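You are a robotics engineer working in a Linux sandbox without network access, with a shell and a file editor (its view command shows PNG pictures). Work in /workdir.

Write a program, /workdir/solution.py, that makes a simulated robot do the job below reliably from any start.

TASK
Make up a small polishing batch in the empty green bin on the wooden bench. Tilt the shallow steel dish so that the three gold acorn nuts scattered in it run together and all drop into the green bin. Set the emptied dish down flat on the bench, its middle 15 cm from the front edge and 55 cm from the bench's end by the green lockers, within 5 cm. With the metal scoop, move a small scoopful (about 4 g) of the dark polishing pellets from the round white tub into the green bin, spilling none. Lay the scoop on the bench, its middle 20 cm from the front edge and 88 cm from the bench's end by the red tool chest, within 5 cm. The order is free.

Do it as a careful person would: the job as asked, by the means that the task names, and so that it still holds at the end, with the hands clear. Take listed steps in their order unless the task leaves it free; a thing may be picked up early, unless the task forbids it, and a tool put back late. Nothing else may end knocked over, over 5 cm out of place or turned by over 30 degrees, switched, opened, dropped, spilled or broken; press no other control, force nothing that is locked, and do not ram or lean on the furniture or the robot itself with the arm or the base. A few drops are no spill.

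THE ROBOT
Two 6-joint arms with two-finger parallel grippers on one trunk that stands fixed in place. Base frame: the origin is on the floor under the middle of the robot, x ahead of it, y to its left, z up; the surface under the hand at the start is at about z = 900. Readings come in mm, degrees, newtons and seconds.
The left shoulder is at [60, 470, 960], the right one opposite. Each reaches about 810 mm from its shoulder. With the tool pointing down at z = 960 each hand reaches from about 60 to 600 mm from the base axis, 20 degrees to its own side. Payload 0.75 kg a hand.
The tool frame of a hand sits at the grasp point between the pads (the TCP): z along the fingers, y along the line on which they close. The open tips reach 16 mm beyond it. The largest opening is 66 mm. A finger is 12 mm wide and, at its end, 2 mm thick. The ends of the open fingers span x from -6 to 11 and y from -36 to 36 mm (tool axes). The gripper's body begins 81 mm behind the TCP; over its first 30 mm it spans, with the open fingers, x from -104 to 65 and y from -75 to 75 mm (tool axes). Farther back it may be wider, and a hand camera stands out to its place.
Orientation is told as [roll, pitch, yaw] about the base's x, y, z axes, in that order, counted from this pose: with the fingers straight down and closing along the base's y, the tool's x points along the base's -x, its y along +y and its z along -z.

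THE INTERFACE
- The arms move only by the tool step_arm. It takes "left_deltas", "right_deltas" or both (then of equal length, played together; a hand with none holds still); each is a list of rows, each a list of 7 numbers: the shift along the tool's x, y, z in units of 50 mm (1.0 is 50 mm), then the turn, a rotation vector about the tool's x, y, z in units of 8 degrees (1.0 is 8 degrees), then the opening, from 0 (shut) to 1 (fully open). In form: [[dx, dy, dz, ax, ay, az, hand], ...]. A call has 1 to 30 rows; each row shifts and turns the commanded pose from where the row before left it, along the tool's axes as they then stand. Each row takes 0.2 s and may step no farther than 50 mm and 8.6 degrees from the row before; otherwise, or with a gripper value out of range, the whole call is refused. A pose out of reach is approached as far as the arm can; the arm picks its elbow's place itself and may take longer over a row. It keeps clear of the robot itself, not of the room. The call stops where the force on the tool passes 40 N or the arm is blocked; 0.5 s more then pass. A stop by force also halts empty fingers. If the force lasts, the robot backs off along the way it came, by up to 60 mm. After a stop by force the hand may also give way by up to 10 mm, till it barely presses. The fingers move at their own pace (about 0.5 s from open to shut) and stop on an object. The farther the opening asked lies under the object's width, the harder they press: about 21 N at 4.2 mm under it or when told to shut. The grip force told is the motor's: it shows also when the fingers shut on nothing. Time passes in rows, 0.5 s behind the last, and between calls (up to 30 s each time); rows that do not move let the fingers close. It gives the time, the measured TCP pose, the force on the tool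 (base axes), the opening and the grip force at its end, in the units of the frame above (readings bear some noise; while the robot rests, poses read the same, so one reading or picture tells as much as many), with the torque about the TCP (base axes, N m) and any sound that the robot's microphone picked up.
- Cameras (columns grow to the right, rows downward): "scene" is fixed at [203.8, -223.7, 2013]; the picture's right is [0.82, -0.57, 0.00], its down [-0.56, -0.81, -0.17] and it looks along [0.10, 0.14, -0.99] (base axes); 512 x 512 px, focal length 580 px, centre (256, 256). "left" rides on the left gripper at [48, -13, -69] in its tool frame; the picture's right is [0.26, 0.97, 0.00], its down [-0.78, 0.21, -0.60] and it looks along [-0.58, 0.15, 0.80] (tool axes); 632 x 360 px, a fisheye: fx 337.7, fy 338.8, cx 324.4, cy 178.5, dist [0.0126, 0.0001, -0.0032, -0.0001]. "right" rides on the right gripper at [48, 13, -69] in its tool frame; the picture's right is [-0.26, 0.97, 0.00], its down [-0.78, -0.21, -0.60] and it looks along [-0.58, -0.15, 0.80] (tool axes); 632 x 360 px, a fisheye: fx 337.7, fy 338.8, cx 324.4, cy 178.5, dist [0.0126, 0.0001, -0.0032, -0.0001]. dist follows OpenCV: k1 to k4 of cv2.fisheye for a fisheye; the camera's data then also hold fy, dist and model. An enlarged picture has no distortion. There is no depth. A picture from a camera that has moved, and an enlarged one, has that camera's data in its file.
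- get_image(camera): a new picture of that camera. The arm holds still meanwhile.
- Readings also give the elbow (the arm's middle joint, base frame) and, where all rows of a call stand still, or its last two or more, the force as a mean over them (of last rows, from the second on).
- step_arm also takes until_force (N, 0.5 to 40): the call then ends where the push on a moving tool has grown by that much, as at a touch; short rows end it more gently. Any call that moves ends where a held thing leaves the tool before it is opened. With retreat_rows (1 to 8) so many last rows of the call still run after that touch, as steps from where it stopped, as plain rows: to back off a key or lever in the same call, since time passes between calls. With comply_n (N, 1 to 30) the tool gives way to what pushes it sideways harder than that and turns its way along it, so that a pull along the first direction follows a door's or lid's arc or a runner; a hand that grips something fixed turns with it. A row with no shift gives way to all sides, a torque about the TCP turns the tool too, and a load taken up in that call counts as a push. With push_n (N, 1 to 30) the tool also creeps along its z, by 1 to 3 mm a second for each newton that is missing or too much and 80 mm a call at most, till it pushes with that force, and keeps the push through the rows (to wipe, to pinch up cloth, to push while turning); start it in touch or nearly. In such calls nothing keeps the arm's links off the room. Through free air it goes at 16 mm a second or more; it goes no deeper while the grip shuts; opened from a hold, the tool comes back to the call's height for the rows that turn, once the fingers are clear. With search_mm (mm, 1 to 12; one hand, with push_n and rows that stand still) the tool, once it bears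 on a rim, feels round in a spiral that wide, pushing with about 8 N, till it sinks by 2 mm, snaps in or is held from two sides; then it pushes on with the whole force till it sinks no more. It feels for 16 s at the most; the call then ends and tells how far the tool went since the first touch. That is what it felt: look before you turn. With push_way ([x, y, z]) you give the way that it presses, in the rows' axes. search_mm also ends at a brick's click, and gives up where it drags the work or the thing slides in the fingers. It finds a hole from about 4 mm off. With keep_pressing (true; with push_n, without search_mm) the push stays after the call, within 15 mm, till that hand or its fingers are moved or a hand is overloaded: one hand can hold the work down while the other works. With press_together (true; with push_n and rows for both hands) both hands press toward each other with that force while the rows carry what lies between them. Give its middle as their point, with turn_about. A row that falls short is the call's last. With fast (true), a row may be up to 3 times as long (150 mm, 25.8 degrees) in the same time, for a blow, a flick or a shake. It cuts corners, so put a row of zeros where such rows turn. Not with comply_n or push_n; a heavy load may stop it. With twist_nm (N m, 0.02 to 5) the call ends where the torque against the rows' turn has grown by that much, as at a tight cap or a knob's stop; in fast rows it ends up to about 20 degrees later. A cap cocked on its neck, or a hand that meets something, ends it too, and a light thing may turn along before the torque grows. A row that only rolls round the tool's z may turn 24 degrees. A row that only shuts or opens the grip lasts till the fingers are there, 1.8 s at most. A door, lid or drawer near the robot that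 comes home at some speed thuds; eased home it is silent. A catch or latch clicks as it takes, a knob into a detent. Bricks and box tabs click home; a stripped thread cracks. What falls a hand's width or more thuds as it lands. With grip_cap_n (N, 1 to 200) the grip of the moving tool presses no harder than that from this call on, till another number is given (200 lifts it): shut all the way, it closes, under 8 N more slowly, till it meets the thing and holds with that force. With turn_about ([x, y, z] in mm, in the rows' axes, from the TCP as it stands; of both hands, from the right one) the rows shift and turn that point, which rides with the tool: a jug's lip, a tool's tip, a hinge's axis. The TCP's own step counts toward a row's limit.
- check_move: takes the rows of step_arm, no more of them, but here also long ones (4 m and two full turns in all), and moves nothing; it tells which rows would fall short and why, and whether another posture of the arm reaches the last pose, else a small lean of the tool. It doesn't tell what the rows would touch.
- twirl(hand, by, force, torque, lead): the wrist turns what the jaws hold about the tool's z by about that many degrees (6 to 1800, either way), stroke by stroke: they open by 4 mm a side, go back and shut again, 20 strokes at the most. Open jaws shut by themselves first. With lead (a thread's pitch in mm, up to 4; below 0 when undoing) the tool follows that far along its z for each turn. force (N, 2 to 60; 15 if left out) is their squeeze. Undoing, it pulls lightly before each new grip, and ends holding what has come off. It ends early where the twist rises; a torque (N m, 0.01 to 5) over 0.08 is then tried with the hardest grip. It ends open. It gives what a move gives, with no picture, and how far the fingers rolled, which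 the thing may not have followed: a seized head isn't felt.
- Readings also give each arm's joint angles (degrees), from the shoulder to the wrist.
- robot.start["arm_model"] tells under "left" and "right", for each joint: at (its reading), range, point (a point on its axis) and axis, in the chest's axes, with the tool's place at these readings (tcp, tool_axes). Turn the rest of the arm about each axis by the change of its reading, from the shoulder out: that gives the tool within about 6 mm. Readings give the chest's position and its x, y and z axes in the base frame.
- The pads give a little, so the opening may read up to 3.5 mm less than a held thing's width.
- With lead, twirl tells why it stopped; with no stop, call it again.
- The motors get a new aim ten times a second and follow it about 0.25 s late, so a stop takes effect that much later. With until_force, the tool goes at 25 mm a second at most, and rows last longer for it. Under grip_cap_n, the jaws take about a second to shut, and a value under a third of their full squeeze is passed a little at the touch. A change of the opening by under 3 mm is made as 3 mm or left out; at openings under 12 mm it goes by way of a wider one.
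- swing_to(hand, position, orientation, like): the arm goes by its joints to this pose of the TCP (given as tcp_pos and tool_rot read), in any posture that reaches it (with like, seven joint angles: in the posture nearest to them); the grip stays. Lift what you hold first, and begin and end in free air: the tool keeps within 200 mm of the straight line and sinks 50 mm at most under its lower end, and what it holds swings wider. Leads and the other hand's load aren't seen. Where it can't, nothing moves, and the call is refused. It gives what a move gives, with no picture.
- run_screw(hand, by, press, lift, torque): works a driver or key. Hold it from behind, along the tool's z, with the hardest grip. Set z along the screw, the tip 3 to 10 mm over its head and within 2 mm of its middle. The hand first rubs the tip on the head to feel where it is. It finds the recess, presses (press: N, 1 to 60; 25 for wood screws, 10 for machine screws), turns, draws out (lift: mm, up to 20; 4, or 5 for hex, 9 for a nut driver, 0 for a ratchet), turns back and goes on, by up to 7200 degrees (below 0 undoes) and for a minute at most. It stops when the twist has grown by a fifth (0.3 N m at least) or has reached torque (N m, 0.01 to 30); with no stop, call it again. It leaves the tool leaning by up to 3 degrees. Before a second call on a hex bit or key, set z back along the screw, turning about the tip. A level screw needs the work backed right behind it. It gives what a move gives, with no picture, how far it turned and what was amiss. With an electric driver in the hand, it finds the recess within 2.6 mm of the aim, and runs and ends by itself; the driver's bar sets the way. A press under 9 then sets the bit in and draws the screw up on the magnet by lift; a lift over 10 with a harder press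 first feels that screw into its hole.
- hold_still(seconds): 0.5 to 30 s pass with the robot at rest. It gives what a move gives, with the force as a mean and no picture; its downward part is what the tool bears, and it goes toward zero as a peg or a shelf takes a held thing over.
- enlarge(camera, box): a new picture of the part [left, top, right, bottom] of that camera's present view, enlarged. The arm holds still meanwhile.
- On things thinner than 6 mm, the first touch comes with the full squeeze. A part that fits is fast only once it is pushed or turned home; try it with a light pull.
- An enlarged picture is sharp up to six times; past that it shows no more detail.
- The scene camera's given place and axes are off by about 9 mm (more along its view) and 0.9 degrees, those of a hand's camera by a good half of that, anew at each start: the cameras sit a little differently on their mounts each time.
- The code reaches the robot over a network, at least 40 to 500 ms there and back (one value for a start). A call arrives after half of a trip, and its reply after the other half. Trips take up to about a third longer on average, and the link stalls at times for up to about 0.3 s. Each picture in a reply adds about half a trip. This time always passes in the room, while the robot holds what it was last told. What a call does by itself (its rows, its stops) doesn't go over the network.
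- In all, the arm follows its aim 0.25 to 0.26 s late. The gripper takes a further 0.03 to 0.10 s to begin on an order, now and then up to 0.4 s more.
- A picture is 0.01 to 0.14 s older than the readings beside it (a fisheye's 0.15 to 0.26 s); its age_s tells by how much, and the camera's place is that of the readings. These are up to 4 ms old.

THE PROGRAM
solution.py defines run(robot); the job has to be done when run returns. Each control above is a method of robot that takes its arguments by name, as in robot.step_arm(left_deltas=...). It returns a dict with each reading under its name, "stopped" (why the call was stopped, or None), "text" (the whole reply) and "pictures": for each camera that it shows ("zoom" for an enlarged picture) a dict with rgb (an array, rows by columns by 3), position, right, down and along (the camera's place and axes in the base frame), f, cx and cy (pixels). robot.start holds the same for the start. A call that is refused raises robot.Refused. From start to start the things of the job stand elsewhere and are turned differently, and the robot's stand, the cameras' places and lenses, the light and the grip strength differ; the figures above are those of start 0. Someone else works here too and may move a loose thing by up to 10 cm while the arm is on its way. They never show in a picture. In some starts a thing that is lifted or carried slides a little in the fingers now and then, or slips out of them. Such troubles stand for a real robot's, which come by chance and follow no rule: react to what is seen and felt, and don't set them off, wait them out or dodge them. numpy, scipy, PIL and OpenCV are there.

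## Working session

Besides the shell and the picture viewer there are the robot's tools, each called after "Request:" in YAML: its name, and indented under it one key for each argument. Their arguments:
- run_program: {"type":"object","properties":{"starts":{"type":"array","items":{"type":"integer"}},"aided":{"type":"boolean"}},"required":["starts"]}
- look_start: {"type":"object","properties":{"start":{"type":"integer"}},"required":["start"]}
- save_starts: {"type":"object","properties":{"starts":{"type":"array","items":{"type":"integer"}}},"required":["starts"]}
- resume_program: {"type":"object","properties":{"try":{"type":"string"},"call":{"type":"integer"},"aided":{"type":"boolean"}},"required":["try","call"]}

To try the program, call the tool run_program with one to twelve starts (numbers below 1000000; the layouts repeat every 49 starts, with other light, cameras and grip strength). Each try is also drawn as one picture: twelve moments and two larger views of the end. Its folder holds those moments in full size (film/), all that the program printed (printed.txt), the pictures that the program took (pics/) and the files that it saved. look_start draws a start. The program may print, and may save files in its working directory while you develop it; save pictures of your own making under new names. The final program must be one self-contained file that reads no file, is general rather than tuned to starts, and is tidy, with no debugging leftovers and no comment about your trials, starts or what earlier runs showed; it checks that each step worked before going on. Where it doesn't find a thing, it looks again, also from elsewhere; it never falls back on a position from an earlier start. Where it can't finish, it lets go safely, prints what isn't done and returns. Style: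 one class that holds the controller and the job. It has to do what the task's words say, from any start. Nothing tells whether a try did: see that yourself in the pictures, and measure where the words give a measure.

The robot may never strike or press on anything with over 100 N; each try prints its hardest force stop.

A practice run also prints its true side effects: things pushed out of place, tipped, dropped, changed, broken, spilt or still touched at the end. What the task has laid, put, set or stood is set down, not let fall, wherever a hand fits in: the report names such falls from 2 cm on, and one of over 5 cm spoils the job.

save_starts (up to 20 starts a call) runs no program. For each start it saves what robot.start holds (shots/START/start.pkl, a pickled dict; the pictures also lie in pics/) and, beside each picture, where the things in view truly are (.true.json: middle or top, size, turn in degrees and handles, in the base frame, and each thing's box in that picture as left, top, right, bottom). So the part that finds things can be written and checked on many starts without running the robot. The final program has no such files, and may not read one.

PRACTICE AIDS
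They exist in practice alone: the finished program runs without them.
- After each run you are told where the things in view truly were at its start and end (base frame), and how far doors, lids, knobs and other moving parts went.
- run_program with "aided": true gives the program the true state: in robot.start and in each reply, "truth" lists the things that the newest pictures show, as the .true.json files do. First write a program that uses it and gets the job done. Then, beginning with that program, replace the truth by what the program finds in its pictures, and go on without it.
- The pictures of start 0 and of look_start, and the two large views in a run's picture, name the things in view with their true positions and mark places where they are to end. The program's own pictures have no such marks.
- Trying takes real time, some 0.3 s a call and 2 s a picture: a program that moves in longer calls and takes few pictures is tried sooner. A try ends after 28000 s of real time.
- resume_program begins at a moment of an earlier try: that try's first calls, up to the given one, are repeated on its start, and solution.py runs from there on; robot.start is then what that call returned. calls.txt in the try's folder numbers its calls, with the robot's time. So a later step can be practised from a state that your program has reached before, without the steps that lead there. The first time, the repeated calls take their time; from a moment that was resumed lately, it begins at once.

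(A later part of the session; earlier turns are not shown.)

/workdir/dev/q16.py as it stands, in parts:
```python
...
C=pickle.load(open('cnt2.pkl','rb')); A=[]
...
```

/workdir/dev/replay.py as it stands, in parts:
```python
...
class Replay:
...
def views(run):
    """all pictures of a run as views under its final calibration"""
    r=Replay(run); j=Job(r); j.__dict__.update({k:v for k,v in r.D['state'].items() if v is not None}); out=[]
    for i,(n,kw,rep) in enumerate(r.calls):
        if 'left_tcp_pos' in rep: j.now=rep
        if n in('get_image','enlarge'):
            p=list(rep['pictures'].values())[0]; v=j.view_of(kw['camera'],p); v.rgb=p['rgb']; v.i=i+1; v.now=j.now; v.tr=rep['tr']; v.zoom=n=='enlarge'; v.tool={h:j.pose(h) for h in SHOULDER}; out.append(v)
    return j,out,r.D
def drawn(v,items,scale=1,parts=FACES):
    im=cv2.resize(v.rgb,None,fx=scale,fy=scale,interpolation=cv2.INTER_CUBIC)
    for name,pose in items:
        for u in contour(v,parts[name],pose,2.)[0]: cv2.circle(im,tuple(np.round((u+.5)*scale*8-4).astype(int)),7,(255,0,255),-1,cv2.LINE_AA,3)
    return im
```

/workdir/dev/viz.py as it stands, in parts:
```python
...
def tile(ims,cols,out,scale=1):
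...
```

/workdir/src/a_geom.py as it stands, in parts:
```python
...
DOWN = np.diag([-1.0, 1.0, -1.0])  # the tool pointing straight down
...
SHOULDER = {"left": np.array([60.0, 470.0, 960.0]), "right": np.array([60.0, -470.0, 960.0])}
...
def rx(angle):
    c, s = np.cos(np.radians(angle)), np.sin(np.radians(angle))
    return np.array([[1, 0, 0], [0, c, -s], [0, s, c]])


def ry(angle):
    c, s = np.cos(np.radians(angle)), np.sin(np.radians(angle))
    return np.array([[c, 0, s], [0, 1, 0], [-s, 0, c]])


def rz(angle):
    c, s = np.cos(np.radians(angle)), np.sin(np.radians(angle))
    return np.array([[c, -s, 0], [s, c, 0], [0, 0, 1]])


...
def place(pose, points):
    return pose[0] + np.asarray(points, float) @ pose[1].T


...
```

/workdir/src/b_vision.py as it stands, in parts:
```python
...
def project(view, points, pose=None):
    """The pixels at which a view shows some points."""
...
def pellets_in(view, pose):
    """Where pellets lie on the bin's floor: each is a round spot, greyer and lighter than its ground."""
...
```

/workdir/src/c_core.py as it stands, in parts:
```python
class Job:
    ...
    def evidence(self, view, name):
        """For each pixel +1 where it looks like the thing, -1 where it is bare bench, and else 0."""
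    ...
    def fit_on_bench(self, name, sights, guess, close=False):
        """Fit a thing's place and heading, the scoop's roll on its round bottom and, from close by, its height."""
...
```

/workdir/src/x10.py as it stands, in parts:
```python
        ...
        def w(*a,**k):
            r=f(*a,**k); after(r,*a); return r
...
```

View /workdir/dev/m.png

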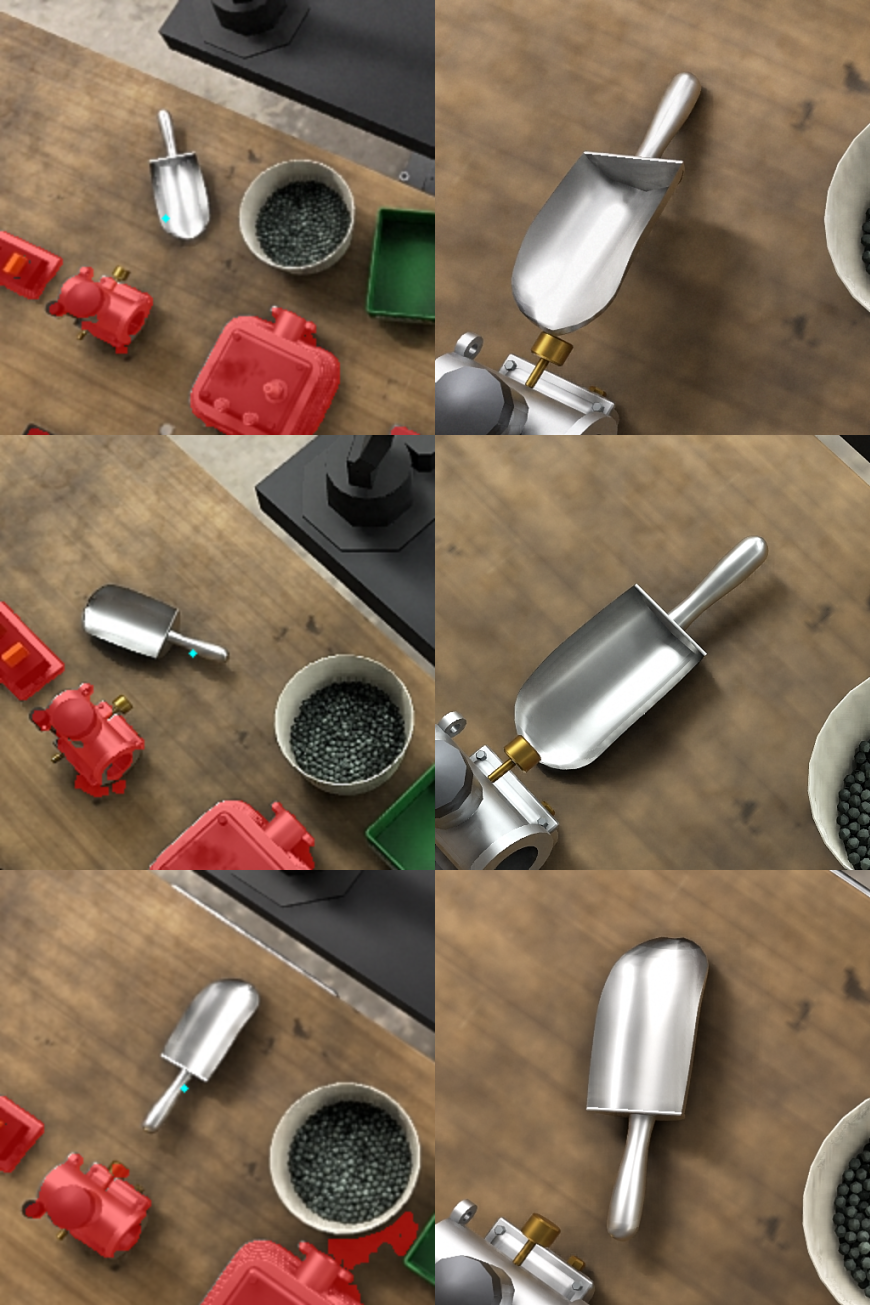

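```bash
cd /workdir/dev; cat > u12.py <<'E'
from replay import *
import sys,glob,os
out=[]
for run in sorted(os.path.basename(p) for p in glob.glob('/workdir/runs/03[3-9]*')):
    if not os.path.exists('/workdir/runs/%s/log.pkl'%run): continue
    D=Replay(run).D; C=D['calls']; z=D['state']['zero']
    for i,(n,kw,rep) in enumerate(C):
        if n!='step_arm': continue
        for h in SHOULDER:
            F=np.linalg.norm(rep[h+'_contact_force']); r,p,y=rep[h+'_tool_rot']; R=rz(y)@ry(p)@rx(r)@DOWN
            slack=605.9-np.linalg.norm(np.array(rep[h+'_tcp_pos'])-200*R[:,2]-SHOULDER[h])
            kind='after' if C[i-1][0]=='hold_still' else 'arrive' if i+4<len(C) and C[i+4][0]=='hold_still' else 'other'
            if F>27: out.append((kind,round(F),round(slack),run[1:],i+1,h[0],round(rep[h+'_width'])))
for k in('after','arrive','other'):
    o=sorted(set(x for x in out if x[0]==k),key=lambda x:-x[1]); print(k,len(o),[x[1:] for x in o[:10]])
E
python3 u12.py; cat > u13.py <<'E'
from replay import *
import sys,os
ims=[]
for run in sys.argv[1:]:
    j,vs,D=views(run); by={v.i:v for v in vs}; j.held={}
    for m in [m for m in D['marks'] if m[0].startswith('pel')][:2]:
        v=[w for w in vs if w.i<=m[1]+1 and w.camera=='left' and w.zoom][-1]; t=v.tr['finished bin'][0]
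        pose,c,d=j.fit_on_bench('bin',[(v,j.evidence(v,'bin'))],(np.array([*t['centre'][:2],900.]),rz(t['yaw'])))
        P=pellets_in(v,pose); im=drawn(v,[('bin',pose)]); print(run,m[0],len(P),P[:,:2].round().tolist(),c,d)
        for p in P: cv2.circle(im,tuple(project(v,place(pose,p)).astype(int)),14,(255,255,0),1)
        ims.append(im[80:560,60:570])
if os.path.exists('m.png'): os.remove('m.png')
tile(ims,4,'m.png',0.9)
E
python3 u13.py 039_start136 039_start142
```

```text
after 71 [(39, 15, '39_start135', 117, 'r', 2), (37, 11, '35_start13', 109, 'r', 2), (37, 15, '39_start133', 118, 'r', 2), (37, 12, '39_start142', 95, 'r', 2), (37, 10, '39_start134', 206, 'r', 2), (37, 9, '39_start130', 91, 'r', 2), (37, 12, '38_start128', 98, 'r', 2), (37, 9, '39_start133', 170, 'r', 2), (37, 10, '39_start134', 139, 'r', 2), (36, 12, '37_start2', 122, 'r', 2)]
arrive 55 [(37, 15, '39_start133', 165, 'r', 2), (36, 16, '35_start1', 147, 'r', 2), (36, 12, '39_start136', 148, 'r', 2), (35, 18, '39_start145', 167, 'r', 2), (35, 20, '38_start128', 93, 'r', 2), (35, 23, '38_start123', 111, 'r', 2), (35, 13, '35_start8', 104, 'r', 2), (35, 15, '35_start11', 81, 'r', 2), (35, 24, '39_start135', 112, 'r', 2), (35, 14, '37_start28', 155, 'r', 2)]
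other 193 [(35, 11, '36_start45', 230, 'l', 0), (35, 13, '33_start2', 108, 'r', 23), (35, 17, '33_start2', 63, 'r', 2), (35, 21, '36_start15', 236, 'l', 2), (34, 15, '33_start7', 139, 'l', 66), (34, 16, '33_start6', 128, 'r', 2), (34, 18, '36_start28', 76, 'r', 2), (34, 17, '36_start45', 233, 'l', 0), (34, 23, '39_start134', 207, 'r', 2), (34, 10, '33_start18', 180, 'r', 2)]
039_start136 pel 1 0 [] 0.5851063829787234 0.1595744680851064
039_start136 pel 6 6 [[19.0, -40.0], [22.0, 18.0], [28.0, -2.0], [34.0, 11.0], [55.0, -23.0], [63.0, 6.0]] 0.46214232 0.11398963730569948
039_start142 pel 1 0 [] 0.5851063829787234 0.18085106382978725
039_start142 pel 6 7 [[-79.0, 25.0], [-40.0, -20.0], [-20.0, -32.0], [-16.0, 20.0], [-7.0, 4.0], [-6.0, -6.0], [28.0, 11.0]] 0.45845887 0.23036649214659685
```

View /workdir/dev/m.png

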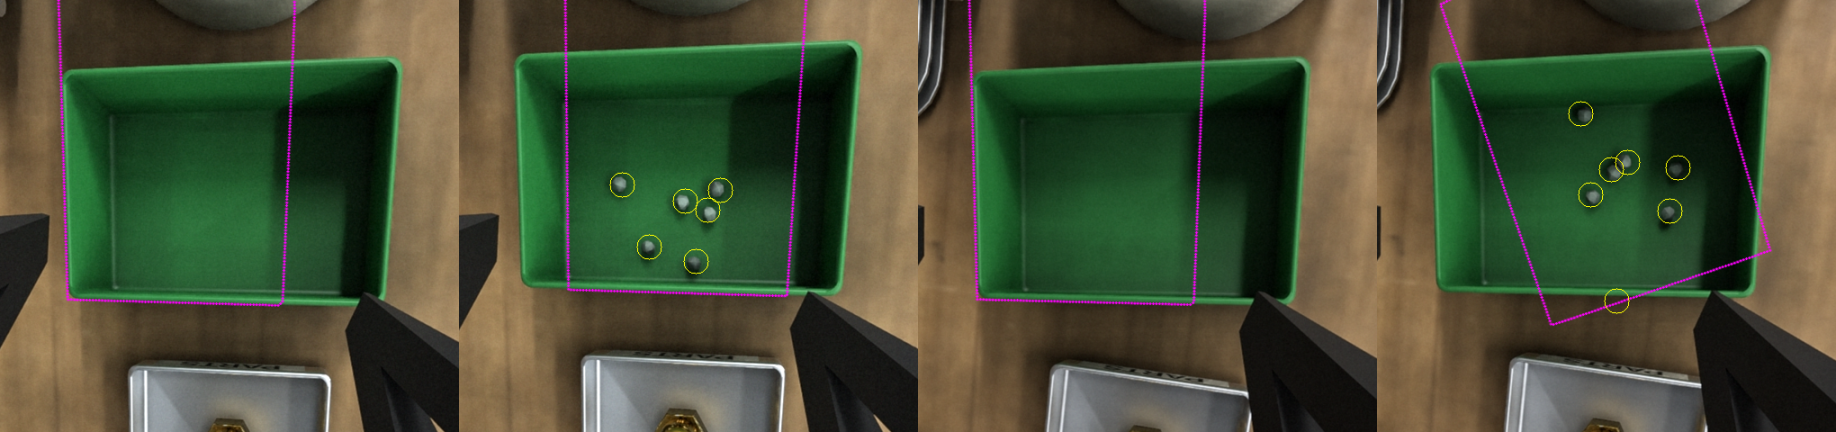

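```bash
cd /workdir/src; ls; wc -l *.py; cat build.sh final.sh; cat /tmp/sub.py
```

```text
a_geom.py
a_shapes.py
b_vision.py
build.sh
c_core.py
c_pick.py
c_work.py
final.sh
harness.py
old
state.py
x10.py
x11.py
x12.py
x13.py
x14.py
x15.py
x16.py
z_run.txt
  129 a_geom.py
   77 a_shapes.py
  286 b_vision.py
  297 c_core.py
  209 c_pick.py
  165 c_work.py
   24 harness.py
    1 state.py
   26 x10.py
   17 x11.py
    2 x12.py
    9 x13.py
   10 x14.py
    6 x15.py
   10 x16.py
 1268 total
#!/bin/bash
cd /workdir/src; cat a_geom.py a_shapes.py b_vision.py c_*.py > ../dev/lib.py
cat ../dev/lib.py harness.py "$@" > ../solution.py; python3 -m py_compile ../solution.py
#!/bin/bash
cd /workdir/src; cat a_geom.py a_shapes.py b_vision.py c_*.py > ../dev/lib.py
cat ../dev/lib.py z_run.txt > ../solution.py; python3 -m py_compile ../solution.py
def sub(f,a,b):
    s=open(f).read(); assert s.count(a)==1,(f,a,s.count(a)); open(f,'w').write(s.replace(a,b))
def cut(f,a,b,new):
    s=open(f).read(); assert s.count(a)==1,(f,a,s.count(a)); i=s.index(a); k=s.index(b,i) if b else len(s); open(f,'w').write(s[:i]+new+s[k:])
```

```bash
cd /workdir/src; cat a_geom.py a_shapes.py b_vision.py
```

```text
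"""Make up a polishing batch: a scoopful of pellets and three nuts go into the green bin.

The cameras and the arms' joints are first calibrated against the grain of the bench top. Things are
then found by fitting their outlines to the pictures, and are looked at again before each contact.
Lengths are in mm and angles in degrees; a pose is a pair (position, rotation matrix) in the base frame.
"""
from itertools import product
from types import SimpleNamespace

import cv2
import numpy as np
from scipy.optimize import least_squares, minimize
from scipy.spatial.transform import Rotation

BENCH, CLUTTER_TOP = 900.0, 1040.0
UP = np.array([0.0, 0.0, 1.0])
DOWN = np.diag([-1.0, 1.0, -1.0])  # the tool pointing straight down

# The arms. Joint values are (yaw, shoulder, elbow, roll, pitch, twist); postures are the right arm's.
SHOULDER = {"left": np.array([60.0, 470.0, 960.0]), "right": np.array([60.0, -470.0, 960.0])}
MIRROR = {"left": np.array([-1, 1, 1, -1, 1, -1]), "right": np.ones(6)}
UPPER_ARM, FOREARM, HAND, CRANK = 305.9, 300.0, 200.0, 11.3
REACH = UPPER_ARM + FOREARM - 8  # nearer its full length the elbow may snap through
JOINT_LOW = np.array([-170, -100, 10, -170, 12, -170])
JOINT_HIGH = np.array([170, 68, 165, 170, 124, 170])
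FRICTION_LOW = np.array([-0.25, -1.2, -0.6, -0.3, -0.5, -0.25])  # how far each joint trails its aim
FRICTION_HIGH = np.array([0.25, 0.35, 0.6, 0.3, 0.5, 0.25])
PARKED = np.array([-55, -30, 85, 0, 110, 0])
CALIBRATION_POSTURES = np.array([[-15, -10, 100, 35, 95, -35], [55, -15, 105, -50, 90, -115],
                                 [45, -10, 90, -45, 95, 10], [50, -5, 92, -20, 95, 110],
                                 [-35, -40, 120, 40, 80, 115], [-20, 22, 60, 55, 115, 95]])
END_POSTURE = {"left": np.array([-10, -3, 64, -16, 113, 65]), "right": np.array([-42, 10, 48, -18, 98, 32])}
# Corners of the gripper's body in the tool's frame.
GRIPPER = np.array([[x, y, z] for x in (-104, -50, 0, 65) for y in (-28, 28) for z in (-81, -125)]
                   + [[x, y, z] for x in (-30, 35) for y in (-55, 55) for z in (-81, -111)]
                   + [[x, y, z] for x in (-40, 40) for y in (-40, 40) for z in (-160, -230)], float)

# A flat map of the bench's front part.
CELL = 2.0
MAP = np.stack(np.meshgrid(np.arange(150, 850, CELL), np.arange(-800, 800, CELL), [BENCH], indexing="ij"),
               -1)[:, :, 0]


def spin(vector):
    return Rotation.from_rotvec(np.radians(vector)).as_matrix()


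def spin_of(rotation):
    return np.degrees(Rotation.from_matrix(rotation).as_rotvec())


def rx(angle):
    c, s = np.cos(np.radians(angle)), np.sin(np.radians(angle))
    return np.array([[1, 0, 0], [0, c, -s], [0, s, c]])


def ry(angle):
    c, s = np.cos(np.radians(angle)), np.sin(np.radians(angle))
    return np.array([[c, 0, s], [0, 1, 0], [-s, 0, c]])


def rz(angle):
    c, s = np.cos(np.radians(angle)), np.sin(np.radians(angle))
    return np.array([[c, -s, 0], [s, c, 0], [0, 0, 1]])


def bearing(vector):
    return np.degrees(np.arctan2(vector[1], vector[0]))


def place(pose, points):
    return pose[0] + np.asarray(points, float) @ pose[1].T


def chain(first, second):
    return place(first, second[0]), first[1] @ second[1]


def inverse(pose):
    return -pose[1].T @ pose[0], pose[1].T


def shifted(pose, shift):
    return pose[0] + shift, pose[1]


def tool_pose(hand, q):
    """The tool's pose at some joint values."""
    upper, fore = rz(q[0]) @ ry(q[1] + CRANK), rz(q[0]) @ ry(q[1] + q[2])
    tool = fore @ rz(q[3]) @ ry(q[4]) @ rz(q[5])
    return SHOULDER[hand] + UPPER_ARM * upper[:, 2] + FOREARM * fore[:, 2] + HAND * tool[:, 2], tool


def joints_for(hand, pose):
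    """The joint values, with the elbow up, that bring the tool to a pose or as near as it gets."""
    wrist = pose[0] - HAND * pose[1][:, 2] - SHOULDER[hand]
    span = np.clip(np.linalg.norm(wrist), 20, REACH)
    lean = np.arctan2(np.hypot(*wrist[:2]), wrist[2])
    upper = np.degrees(lean - np.arccos((UPPER_ARM ** 2 + span ** 2 - FOREARM ** 2) / (2 * UPPER_ARM * span)))
    fore = np.degrees(lean + np.arccos((FOREARM ** 2 + span ** 2 - UPPER_ARM ** 2) / (2 * FOREARM * span)))
    m = (rz(bearing(wrist)) @ ry(fore)).T @ pose[1]
    return np.array([bearing(wrist), upper - CRANK, fore - upper + CRANK, bearing(m[:, 2]),
                     np.degrees(np.arccos(np.clip(m[2, 2], -1, 1))), bearing(m[2, :2] * [-1, 1])])


def sweep(start, goal, step=6.0):
    return np.linspace(start, goal, 2 + int(np.abs(goal - start).max() / step))[1:]


def between(poses, step=30.0, swing=6.0):
    """The poses after the first, filled in so that no step is longer or turns farther than given."""
    path = []
    for (p0, r0), (p1, r1) in zip(poses, poses[1:]):
        turn = spin_of(r0.T @ r1)
        count = int(np.ceil(max(np.linalg.norm(p1 - p0) / step, np.linalg.norm(turn) / swing, 1)))
        path += [(p0 + (p1 - p0) * k / count, r0 @ spin(turn * k / count)) for k in range(1, count + 1)]
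    return path


def ease(hand, poses):
    """How far the arm stays from its joints' limits and its full length along a way; below zero it falls short."""
    poses = poses[:1] + between(poses, 40, 12)
    q = np.array([joints_for(hand, pose) for pose in poses])
    if len(q) > 1 and np.abs(np.diff(q, axis=0)).max() > 90:
        return -90.0
    span = max(np.linalg.norm(p - HAND * r[:, 2] - SHOULDER[hand]) for p, r in poses)
    return min((q - JOINT_LOW).min(), (JOINT_HIGH - q).min(), REACH - span)


def box(length, width, height):
    along = np.linspace(-0.5, 0.5, 7)
    ring = [(a, b) for a in along for b in along if 0.5 in (abs(a), abs(b))]
    return np.array([[a * length, b * width, z] for a, b in ring for z in (0, height)])


def cone(foot, rim, height):
    return np.array([rz(a) @ [r, 0, z] for a in range(0, 360, 10) for r, z in ((foot, 0), (rim, height))])


def trough(*sections):
    """Points on arcs across the x axis, each given as (x, half the width, height of its ends)."""
    across = np.linspace(-1, 1, 13)
    return np.array([[x, width * np.sin(1.3 * a) / np.sin(1.3), 2 + (height - 2) * (1 - np.cos(1.3 * a)) / 0.73]
                     for x, width, height in sections for a in across])


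def rod(height, *sections):
    return np.array([[x, 0, height] + rx(a) @ [0, 0, r] for x, r in sections for a in range(0, 360, 30)])


# The things as convex parts; each has its origin on the bench under its middle, the scoop its nose at +x.
BOWL = trough((-23, 35.5, 33), (15, 37.7, 33), (53, 38, 33), (70, 37.3, 28), (85, 36, 22), (97, 30.4, 15),
              (105, 20.6, 11), (109.5, 11, 7))
HANDLE = rod(24.7, (-109.5, 7), (-105, 9), (-95, 10), (-75, 9), (-45, 7.2), (-23, 5.7))
SHAPES = {"tub": [cone(74, 84, 80)], "bin": [box(160, 110, 60)], "dish": [box(120, 150, 25)], "scoop": [BOWL, HANDLE]}
# Steel walls mirror the bench, so only what lies within their rim is sure to look like steel.
FACES = {**SHAPES, "dish": [box(120, 150, 25)[1::2]],
         "scoop": [np.vstack([BOWL[::13], BOWL[12::13], BOWL[-13:]]), HANDLE]}
SYMMETRY = {"tub": 1, "bin": 180, "dish": 180, "scoop": 360}

# The scoop's nose and the axis that it rolls about, and the corner over which the dish pours.
NOSE, SCOOP_AXIS, LIP = np.array([109.0, 0.0, 0.0]), np.array([0.0, 0.0, 37.0]), np.array([-60.0, -75.0, 25.0])

HAND_FOR, OTHER = {"scoop": "right", "dish": "left"}, {"right": "left", "left": "right"}
OPENING = {"scoop": 0.35, "dish": 0.45}
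FINGER_TIP = np.array([4.0, 0.0, 16.0])
BEYOND_FINGERS, BETWEEN_FINGERS = [0.05, -0.3, 0.95], [0.0, 0.0, 1.0]  # lines of sight in a hand camera's axes
# From where the idle hand's camera watches: a thing and offsets from it.
WATCH_POSTS = {"left": ("tub", [[-260, 305, 420], [-210, 340, 430]]), "right": ("bin", [[-80, -380, 300]])}
ENOUGH_PELLETS, MOST_PELLETS = 7, 10  # about 4 g, at 0.47 g a pellet
PELLET_AREA = 35.0  # what one adds to the picture of a load, in square mm


def scoop_grasp(side, turn, lean):
    """The tool pinching the bowl's flat back wall beside the handle, where the scoop cannot droop."""
    rotation = rx(-side * lean) @ rz(turn) @ DOWN
    return np.array([-22.0, 18.5 * side, 17.0]) - rotation @ FINGER_TIP, rotation


def dish_grasp(along, lean):
    """The tool pinching the dish's left wall."""
    return np.array([along, 74.0, 23.5]), ry(-lean) @ DOWN


DIGGING_GRASPS = [scoop_grasp(side, -90, lean) for side in (-1, 1) for lean in (0, 12)]
SHIFTING_GRASPS = [scoop_grasp(side, 90, lean) for side in (1, -1) for lean in (0, 12)]
DISH_GRASPS = [dish_grasp(along, lean) for along in (0, -15, 15, -30, 30) for lean in (40, 30)]


def scoop_way(middle, heading, stations):
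    """The scoop's poses with its nose at stations (ahead, height, pitch); a positive pitch has the nose down."""
    turns = [rz(heading) @ ry(pitch) for *_, pitch in stations]
    return [(middle + rz(heading) @ [ahead, 0, height] - turn @ NOSE, turn)
            for (ahead, height, _), turn in zip(stations, turns)]


def dish_way(middle, heading, stations):
    """The dish's poses at stations (height of its pouring corner, tilt), with the row of nuts aimed at a middle."""
    way = []
    for height, tilt in stations:
        facing = rz(heading + (110 - tilt) / 5.5)
        turn = facing @ ry(tilt) @ rz(120)
        way.append((middle + facing @ [-37, -24, height] - turn @ LIP, turn))
    return way


def lens(view, angle):
    return angle * (1 + np.polyval([*view.dist[::-1], 0], angle * angle))


def project(view, points, pose=None):
    """The pixels at which a view shows some points."""
    position, rotation = pose or view.pose
    d = (np.asarray(points, float) - position) @ rotation
    off_axis = np.hypot(d[..., 0], d[..., 1]) + 1e-9
    if view.dist is None:
        scale = 1 / np.maximum(d[..., 2], 1e-3)
    else:
        scale = lens(view, np.arctan2(off_axis, d[..., 2])) / off_axis
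    return np.clip(view.centre + view.focal * d[..., :2] * scale[..., None], -3000, 3000)


def rays(view, pixels):
    """Directions in the camera's own axes."""
    m = (np.asarray(pixels, float) - view.centre) / view.focal
    radius = np.linalg.norm(m, axis=-1, keepdims=True) + 1e-9
    angle = np.arctan(radius)
    if view.dist is not None:
        for _ in range(6):
            angle = angle + radius - lens(view, angle)
    return np.concatenate([m / radius * np.sin(angle), np.cos(angle)], -1)


def landing(pose, directions):
    """Where rays from a camera meet the plane of the bench top."""
    d = directions @ pose[1].T
    return pose[0] + d * (BENCH - pose[0][2]) / np.minimum(d[..., 2:], -1e-3)


def ground_seen(view):
    """For each pixel the point where its ray meets the plane of the bench top."""
    rows, columns = np.mgrid[:len(view.tone), :view.tone.shape[1]]
    return landing(view.pose, rays(view, np.dstack([columns, rows])))


def sample(view, image, points, pose=None):
    """The values of a view's image at some points in space."""
    pixels = project(view, points, pose).astype(np.float32).reshape(-1, np.shape(points)[-2], 2)
    return cv2.remap(image.astype(np.float32), pixels, None, cv2.INTER_LINEAR).reshape(np.shape(points)[:-1])


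def nudged(pose, change):
    return pose[0] + change[:3], spin(change[3:]) @ pose[1]


def blur(image, sigma):
    return cv2.GaussianBlur(image.astype(np.float32), (0, 0), sigma)


def tones(rgb):
    """Warmth, greenness and lightness of each pixel, on a logarithmic scale."""
    red, green, blue = np.log(blur(rgb, 0.8) + 6).transpose(2, 0, 1)
    return np.dstack([red - blue, green - (red + blue) / 2, (red + green + blue) / 3])


def wood_tone(tone):
    """The commonest brown among the pixels."""
    brown = tone[(np.abs(tone - [0.8, 0.05, 4.7]) < [0.45, 0.12, 0.9]).all(-1)]
    if len(brown) < 500:
        raise RuntimeError("a camera does not see the bench")
    middle = np.median(brown, 0)
    return np.median(brown[(np.abs(brown - middle) < [0.15, 0.07, 0.6]).all(-1)], 0)


def is_wood(view):
    warm, green, light = view.tone.transpose(2, 0, 1)
    return (np.abs(warm) < 0.2) & (np.abs(green) < 0.07) & (light > -0.9) & (light < 0.5)


def grain(view, pose):
    """The wood's pattern as the view shows it on the map, and where it shows it."""
    wood = cv2.morphologyEx(is_wood(view).astype(np.uint8), cv2.MORPH_CLOSE, np.ones((3, 3)))
    wood = cv2.erode(wood, np.ones((7, 7)), borderValue=0)
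    d = MAP - pose[0]
    reach = np.linalg.norm(d, axis=2)
    sharp = (reach ** 2 < -3.5 * d[..., 2] * view.focal[0]) & (d @ pose[1][:, 2] > 0.3 * reach)
    seen = ((sample(view, wood, MAP, pose) > 0.99) & sharp).astype(np.float32)
    light = sample(view, view.tone[..., 2], MAP, pose) * seen
    fine, coarse = (blur(light, sigma) / (blur(seen, sigma) + 1e-4) for sigma in (1.2, 6))
    return np.tanh((fine - coarse) / 0.06) * seen, seen


def match_grain(view, pose, reference, reach, half=22):
    """Pairs of rays of the view and the points of the reference map that show the same grain."""
    def correlate(area, patch):
        return cv2.matchTemplate(area, patch, cv2.TM_CCORR)

    pattern, seen = grain(view, pose)
    n = int(reach / CELL)
    known_pattern, known = (np.pad(image, n) for image in reference)
    here, there = [], []
    for i in range(0, len(MAP) - 2 * half, half):
        for j in range(0, MAP.shape[1] - 2 * half, half):
            box = np.s_[i:i + 2 * half, j:j + 2 * half]
            wide = np.s_[i:i + 2 * (half + n), j:j + 2 * (half + n)]
            patch, mask = pattern[box], seen[box]
            if mask.mean() < 0.5:
                continue
            power = correlate(known_pattern[wide] ** 2, mask) * correlate(known[wide], patch ** 2)
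            shared = np.minimum(1, correlate(known[wide], mask) / (0.4 * mask.size))
            score = correlate(known_pattern[wide], patch) / np.sqrt(np.maximum(power, 1e-3)) * shared
            k, l = np.unravel_index(score.argmax(), score.shape)
            if score[k, l] > 0.5 and 0 < min(k, l) and max(k, l) < 2 * n:
                peak = [0.5 * (a - c) / (a - 2 * b + c - 1e-9)
                        for a, b, c in (score[k - 1:k + 2, l], score[k, l - 1:l + 2])]
                here.append(MAP[box][mask > 0].mean(0))
                there.append(here[-1] + CELL * np.array([k - n + peak[0], l - n + peak[1], 0]))
    return (np.reshape(here, (-1, 3)) - pose[0]) @ pose[1], np.reshape(there, (-1, 3))


def register(view, reference):
    """Those matches of a hand's view with the map that agree on one place of its camera."""
    def misses(change):
        return (landing(nudged(view.pose, change), directions) - points)[:, :2]

    change, leeway = np.zeros(6), np.array([20, 20, 20, 4, 4, 4])
    for reach, scatter in ((80, 6), (20, 2), (8, 1)):
        directions, points = match_grain(view, nudged(view.pose, change), reference, reach)
        if len(points) < 8:
            return directions[:0], points[:0]
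        for scale in (4 * scatter, scatter):
            change = least_squares(lambda x: np.append(misses(x), x / leeway), change, loss="cauchy",
                                   f_scale=scale, x_scale=leeway).x
    good = np.linalg.norm(misses(change), axis=1) < 2.5
    good &= good.mean() > 0.6 and good.sum() >= 8
    return directions[good], points[good]


def ground_at(x, y):
    return np.stack(np.meshgrid(x, y, [BENCH], indexing="ij"), -1)[:, :, 0]


def fill(shape, outlines):
    mask = np.zeros(shape[:2], np.uint8)
    for outline in outlines:
        cv2.fillConvexPoly(mask, cv2.convexHull(np.round(outline * 16).astype(np.int32)), 1, cv2.LINE_8, 4)
    return mask


def silhouette(view, name, pose):
    return fill(view.tone.shape, [project(view, place(pose, part)) for part in SHAPES[name]])


def contour(view, parts, pose, spacing=4.0):
    """Pixels along the outline of some convex parts in a view, with their outward normals one mm long."""
    hulls = [cv2.convexHull(project(view, place(pose, part)).astype(np.float32))[:, 0] for part in parts]
    pixels_per_mm = view.focal[0] / np.linalg.norm(pose[0] - view.pose[0])
    points, normals = [], []
    for hull in hulls:
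        sides = np.roll(hull, -1, 0) - hull
        lengths = np.linalg.norm(sides, axis=1) + 1e-9
        ends = np.cumsum(lengths)
        along = np.linspace(0, ends[-1], 1 + int(ends[-1] / (spacing * pixels_per_mm)), endpoint=False)
        k = np.searchsorted(ends, along, side="right")
        points.append(hull[k] + sides[k] * (1 - (ends[k] - along) / lengths[k])[:, None])
        normals.append(sides[k, ::-1] * [1, -1] / lengths[k, None] * pixels_per_mm)
    points, normals = np.concatenate(points), np.concatenate(normals)
    outer = np.ones(len(points), bool)
    for hull in hulls if len(hulls) > 1 else []:
        sides, offsets = np.roll(hull, -1, 0) - hull, (points + normals)[:, None] - hull
        outer &= (sides[:, 0] * offsets[..., 1] - sides[:, 1] * offsets[..., 0] < 0).any(1)
    return points[outer], normals[outer]


def flanks(view, evidence, name, pose, depths):
    """The evidence just inside the outline of a thing's face, and just outside that of its body."""
    sides = []
    for parts, sign in ((FACES[name], -1), (SHAPES[name], 1)):
        points, normals = contour(view, parts, pose)
        pixels = points[:, None] + sign * normals[:, None] * np.array(depths)[:, None]
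        sides.append(cv2.remap(evidence, pixels.astype(np.float32), None, cv2.INTER_LINEAR).mean(1))
    return sides


def fit_outline(name, sights, pose_of, steps, leeway=None):
    """Vary a thing's pose till its outline parts it best from its ground in all (view, evidence) pairs.

    Gives the pose and the shares of the outline that the pictures confirm and that they deny.
    """
    def cost(x, depths):
        sides = [flanks(*sight, name, pose_of(x), depths) for sight in sights]
        doubt = 0 if leeway is None else 0.02 * np.sum((x / leeway) ** 2)
        return sum(outside.mean() - inside.mean() for inside, outside in sides) + doubt

    x = np.zeros(len(steps))
    for depths, size in (([2, 5, 9, 14], 1.0), ([0.7, 1.5, 3, 5], 0.4), ([0.5, 1, 2], 0.15)):
        simplex = x + np.vstack([0 * x, np.diag(steps)]) * size
        x = minimize(cost, x, args=(depths,), method="Nelder-Mead",
                     options=dict(initial_simplex=simplex, xatol=0.3 * size, fatol=0.01)).x
    return (pose_of(x), *agreement(name, sights, pose_of(x)))


def agreement(name, sights, pose):
    """The shares of a thing's outline that the pictures confirm and that they deny."""
    sides = [flanks(*sight, name, pose, [4, 6]) for sight in sights]
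    confirmed = [min(np.mean(inside > 0.3), np.mean(1 - outside) / 2) for inside, outside in sides]
    denied = [np.mean(inside < -0.3) for inside, _ in sides]
    return max(confirmed), max(denied)


def candidates(name, sights, count=3):
    """The likeliest poses of a thing anywhere on the map."""
    height = max(part[:, 2].max() for part in SHAPES[name]) / 2
    ground = (MAP + height * UP)[::2, ::2]
    evidence = np.clip(sum(sample(view, image, ground) for view, image in sights), -1, 3)
    headings = np.arange(0, SYMMETRY[name], 8)
    scores = []
    for heading in headings:
        body = fill((71, 71), [(part @ rz(heading).T)[:, 1::-1] / (2 * CELL) + 35 for part in SHAPES[name]])
        rim = cv2.dilate(body, np.ones((9, 9))) - body
        scores.append(cv2.filter2D(evidence, -1, body / body.sum() - rim / rim.sum(),
                                   borderType=cv2.BORDER_CONSTANT))
    best, turned = np.max(scores, 0), np.argmax(scores, 0)
    poses = []
    for _ in range(count):
        cell = np.unravel_index(best.argmax(), best.shape)
        poses.append((ground[cell] - height * UP, rz(headings[turned[cell]])))
        best[np.linalg.norm(ground - ground[cell], axis=2) < 50] = -9
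    return poses


def edge_along(found, seen, coordinates, width):
    """Where along the first axis the share of found among the seen cells rises, or None without a clear rise."""
    found, seen = (np.convolve(cells.sum(1), np.ones(width), "valid") for cells in (found * seen, seen))
    share = np.where(seen > 10 * width, found / np.maximum(seen, 1), np.nan)
    rise = np.nan_to_num(share[width:] - share[:-width])
    k = rise.argmax()
    return coordinates[k + width - 1:k + width + 1].mean() if rise[k] > 0.4 else None


def disc(radius):
    return cv2.getStructuringElement(cv2.MORPH_ELLIPSE, (2 * radius + 1,) * 2)


def floor_of(name, height):
    """A grid with cells of half a mm across the bin or the dish, in its own frame."""
    length, width, _ = SHAPES[name][0].max(0) - 1
    return ground_at(np.arange(-length, length, 0.5), np.arange(-width, width, 0.5)) + (height - BENCH) * UP


def pellets_in(view, pose):
    """Where pellets lie on the bin's floor: each is a round spot, greyer and lighter than its ground."""
    grid = floor_of("bin", 7)
    red, green, blue = (blur(sample(view, view.rgb[..., k], place(pose, grid)), 1.3) for k in range(3))
    rest = (red + blue) / 2
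    grey = (rest - np.percentile(rest / (green + 1), 20) * green) / (green + 2)
    grey, spot = (cv2.morphologyEx(image, cv2.MORPH_OPEN, disc(4)) for image in (grey, grey + np.log(rest + 2) / 4))
    (xx, xy), (_, yy) = map(np.gradient, np.gradient(blur(spot, 3)))
    roundness = -100 * ((xx + yy) / 2 + np.hypot((xx - yy) / 2, xy))
    floor_shows = blur(green - rest, 2) / np.median(green - rest)
    solid = (floor_shows < 0.65) & (blur(grey, 2) > 0.1 + 0.3 * floor_shows) & (np.abs(grid[..., 1]) < 51)
    return grid[(roundness == cv2.dilate(roundness, disc(10))) & (roundness > 0.3) & solid]


def load_area(view, pose):
    """How many square mm at the scoop's nose show the pellets' grey, which is cooler and greener than the tub."""
    steps = np.stack(np.meshgrid(*[np.arange(-40, 40, 0.5)] * 2), -1)
    grid = place(pose, [104, 0, 14]) + steps @ view.pose[1][:, :2].T
    warm, green, light = (blur(sample(view, view.tone[..., k], grid), 1.3) for k in range(3))
    below = (steps[..., 1] > 15) & (warm < -0.25)
    if below.sum() < 1000:
        raise RuntimeError("the tub is not seen behind the scoop")
    wall = below & (warm > np.percentile(warm[below], 40)) & (light > np.percentile(light[below], 30))
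    cooler, greener = warm / np.median(warm[wall]) - 1, green - np.median(green[wall])
    pellets = np.hypot((cooler - 0.42) / 0.28, (greener - 0.07) / 0.058) < 1
    pellets &= (sample(view, view.rgb.max(2), grid) < 240) & (np.linalg.norm(steps, axis=2) < 36)
    return cv2.morphologyEx(pellets.astype(np.uint8), cv2.MORPH_OPEN, disc(4)).sum() / 4


def nuts_in(view, name, pose):
    """Where nuts lie in the bin or the dish; they mirror their surroundings, but with little blue."""
    grid, found = floor_of(name, 18), []
    red, blue = (blur(sample(view, view.rgb[..., k], place(pose, grid)), 1.5) for k in (0, 2))
    warm = np.log((red + 4) / (blue + 4))
    gold = cv2.morphologyEx((warm > np.median(warm) + 0.45).astype(np.float32), cv2.MORPH_CLOSE, disc(6))
    while True:
        share = cv2.filter2D(gold, -1, disc(28) / disc(28).sum(), borderType=cv2.BORDER_CONSTANT)
        _, best, _, cell = cv2.minMaxLoc(share)
        if best < 0.4:
            return np.reshape(found, (-1, 3))
        found.append(grid[cell[::-1]])
        cv2.circle(gold, cell, 38, 0, -1)
```

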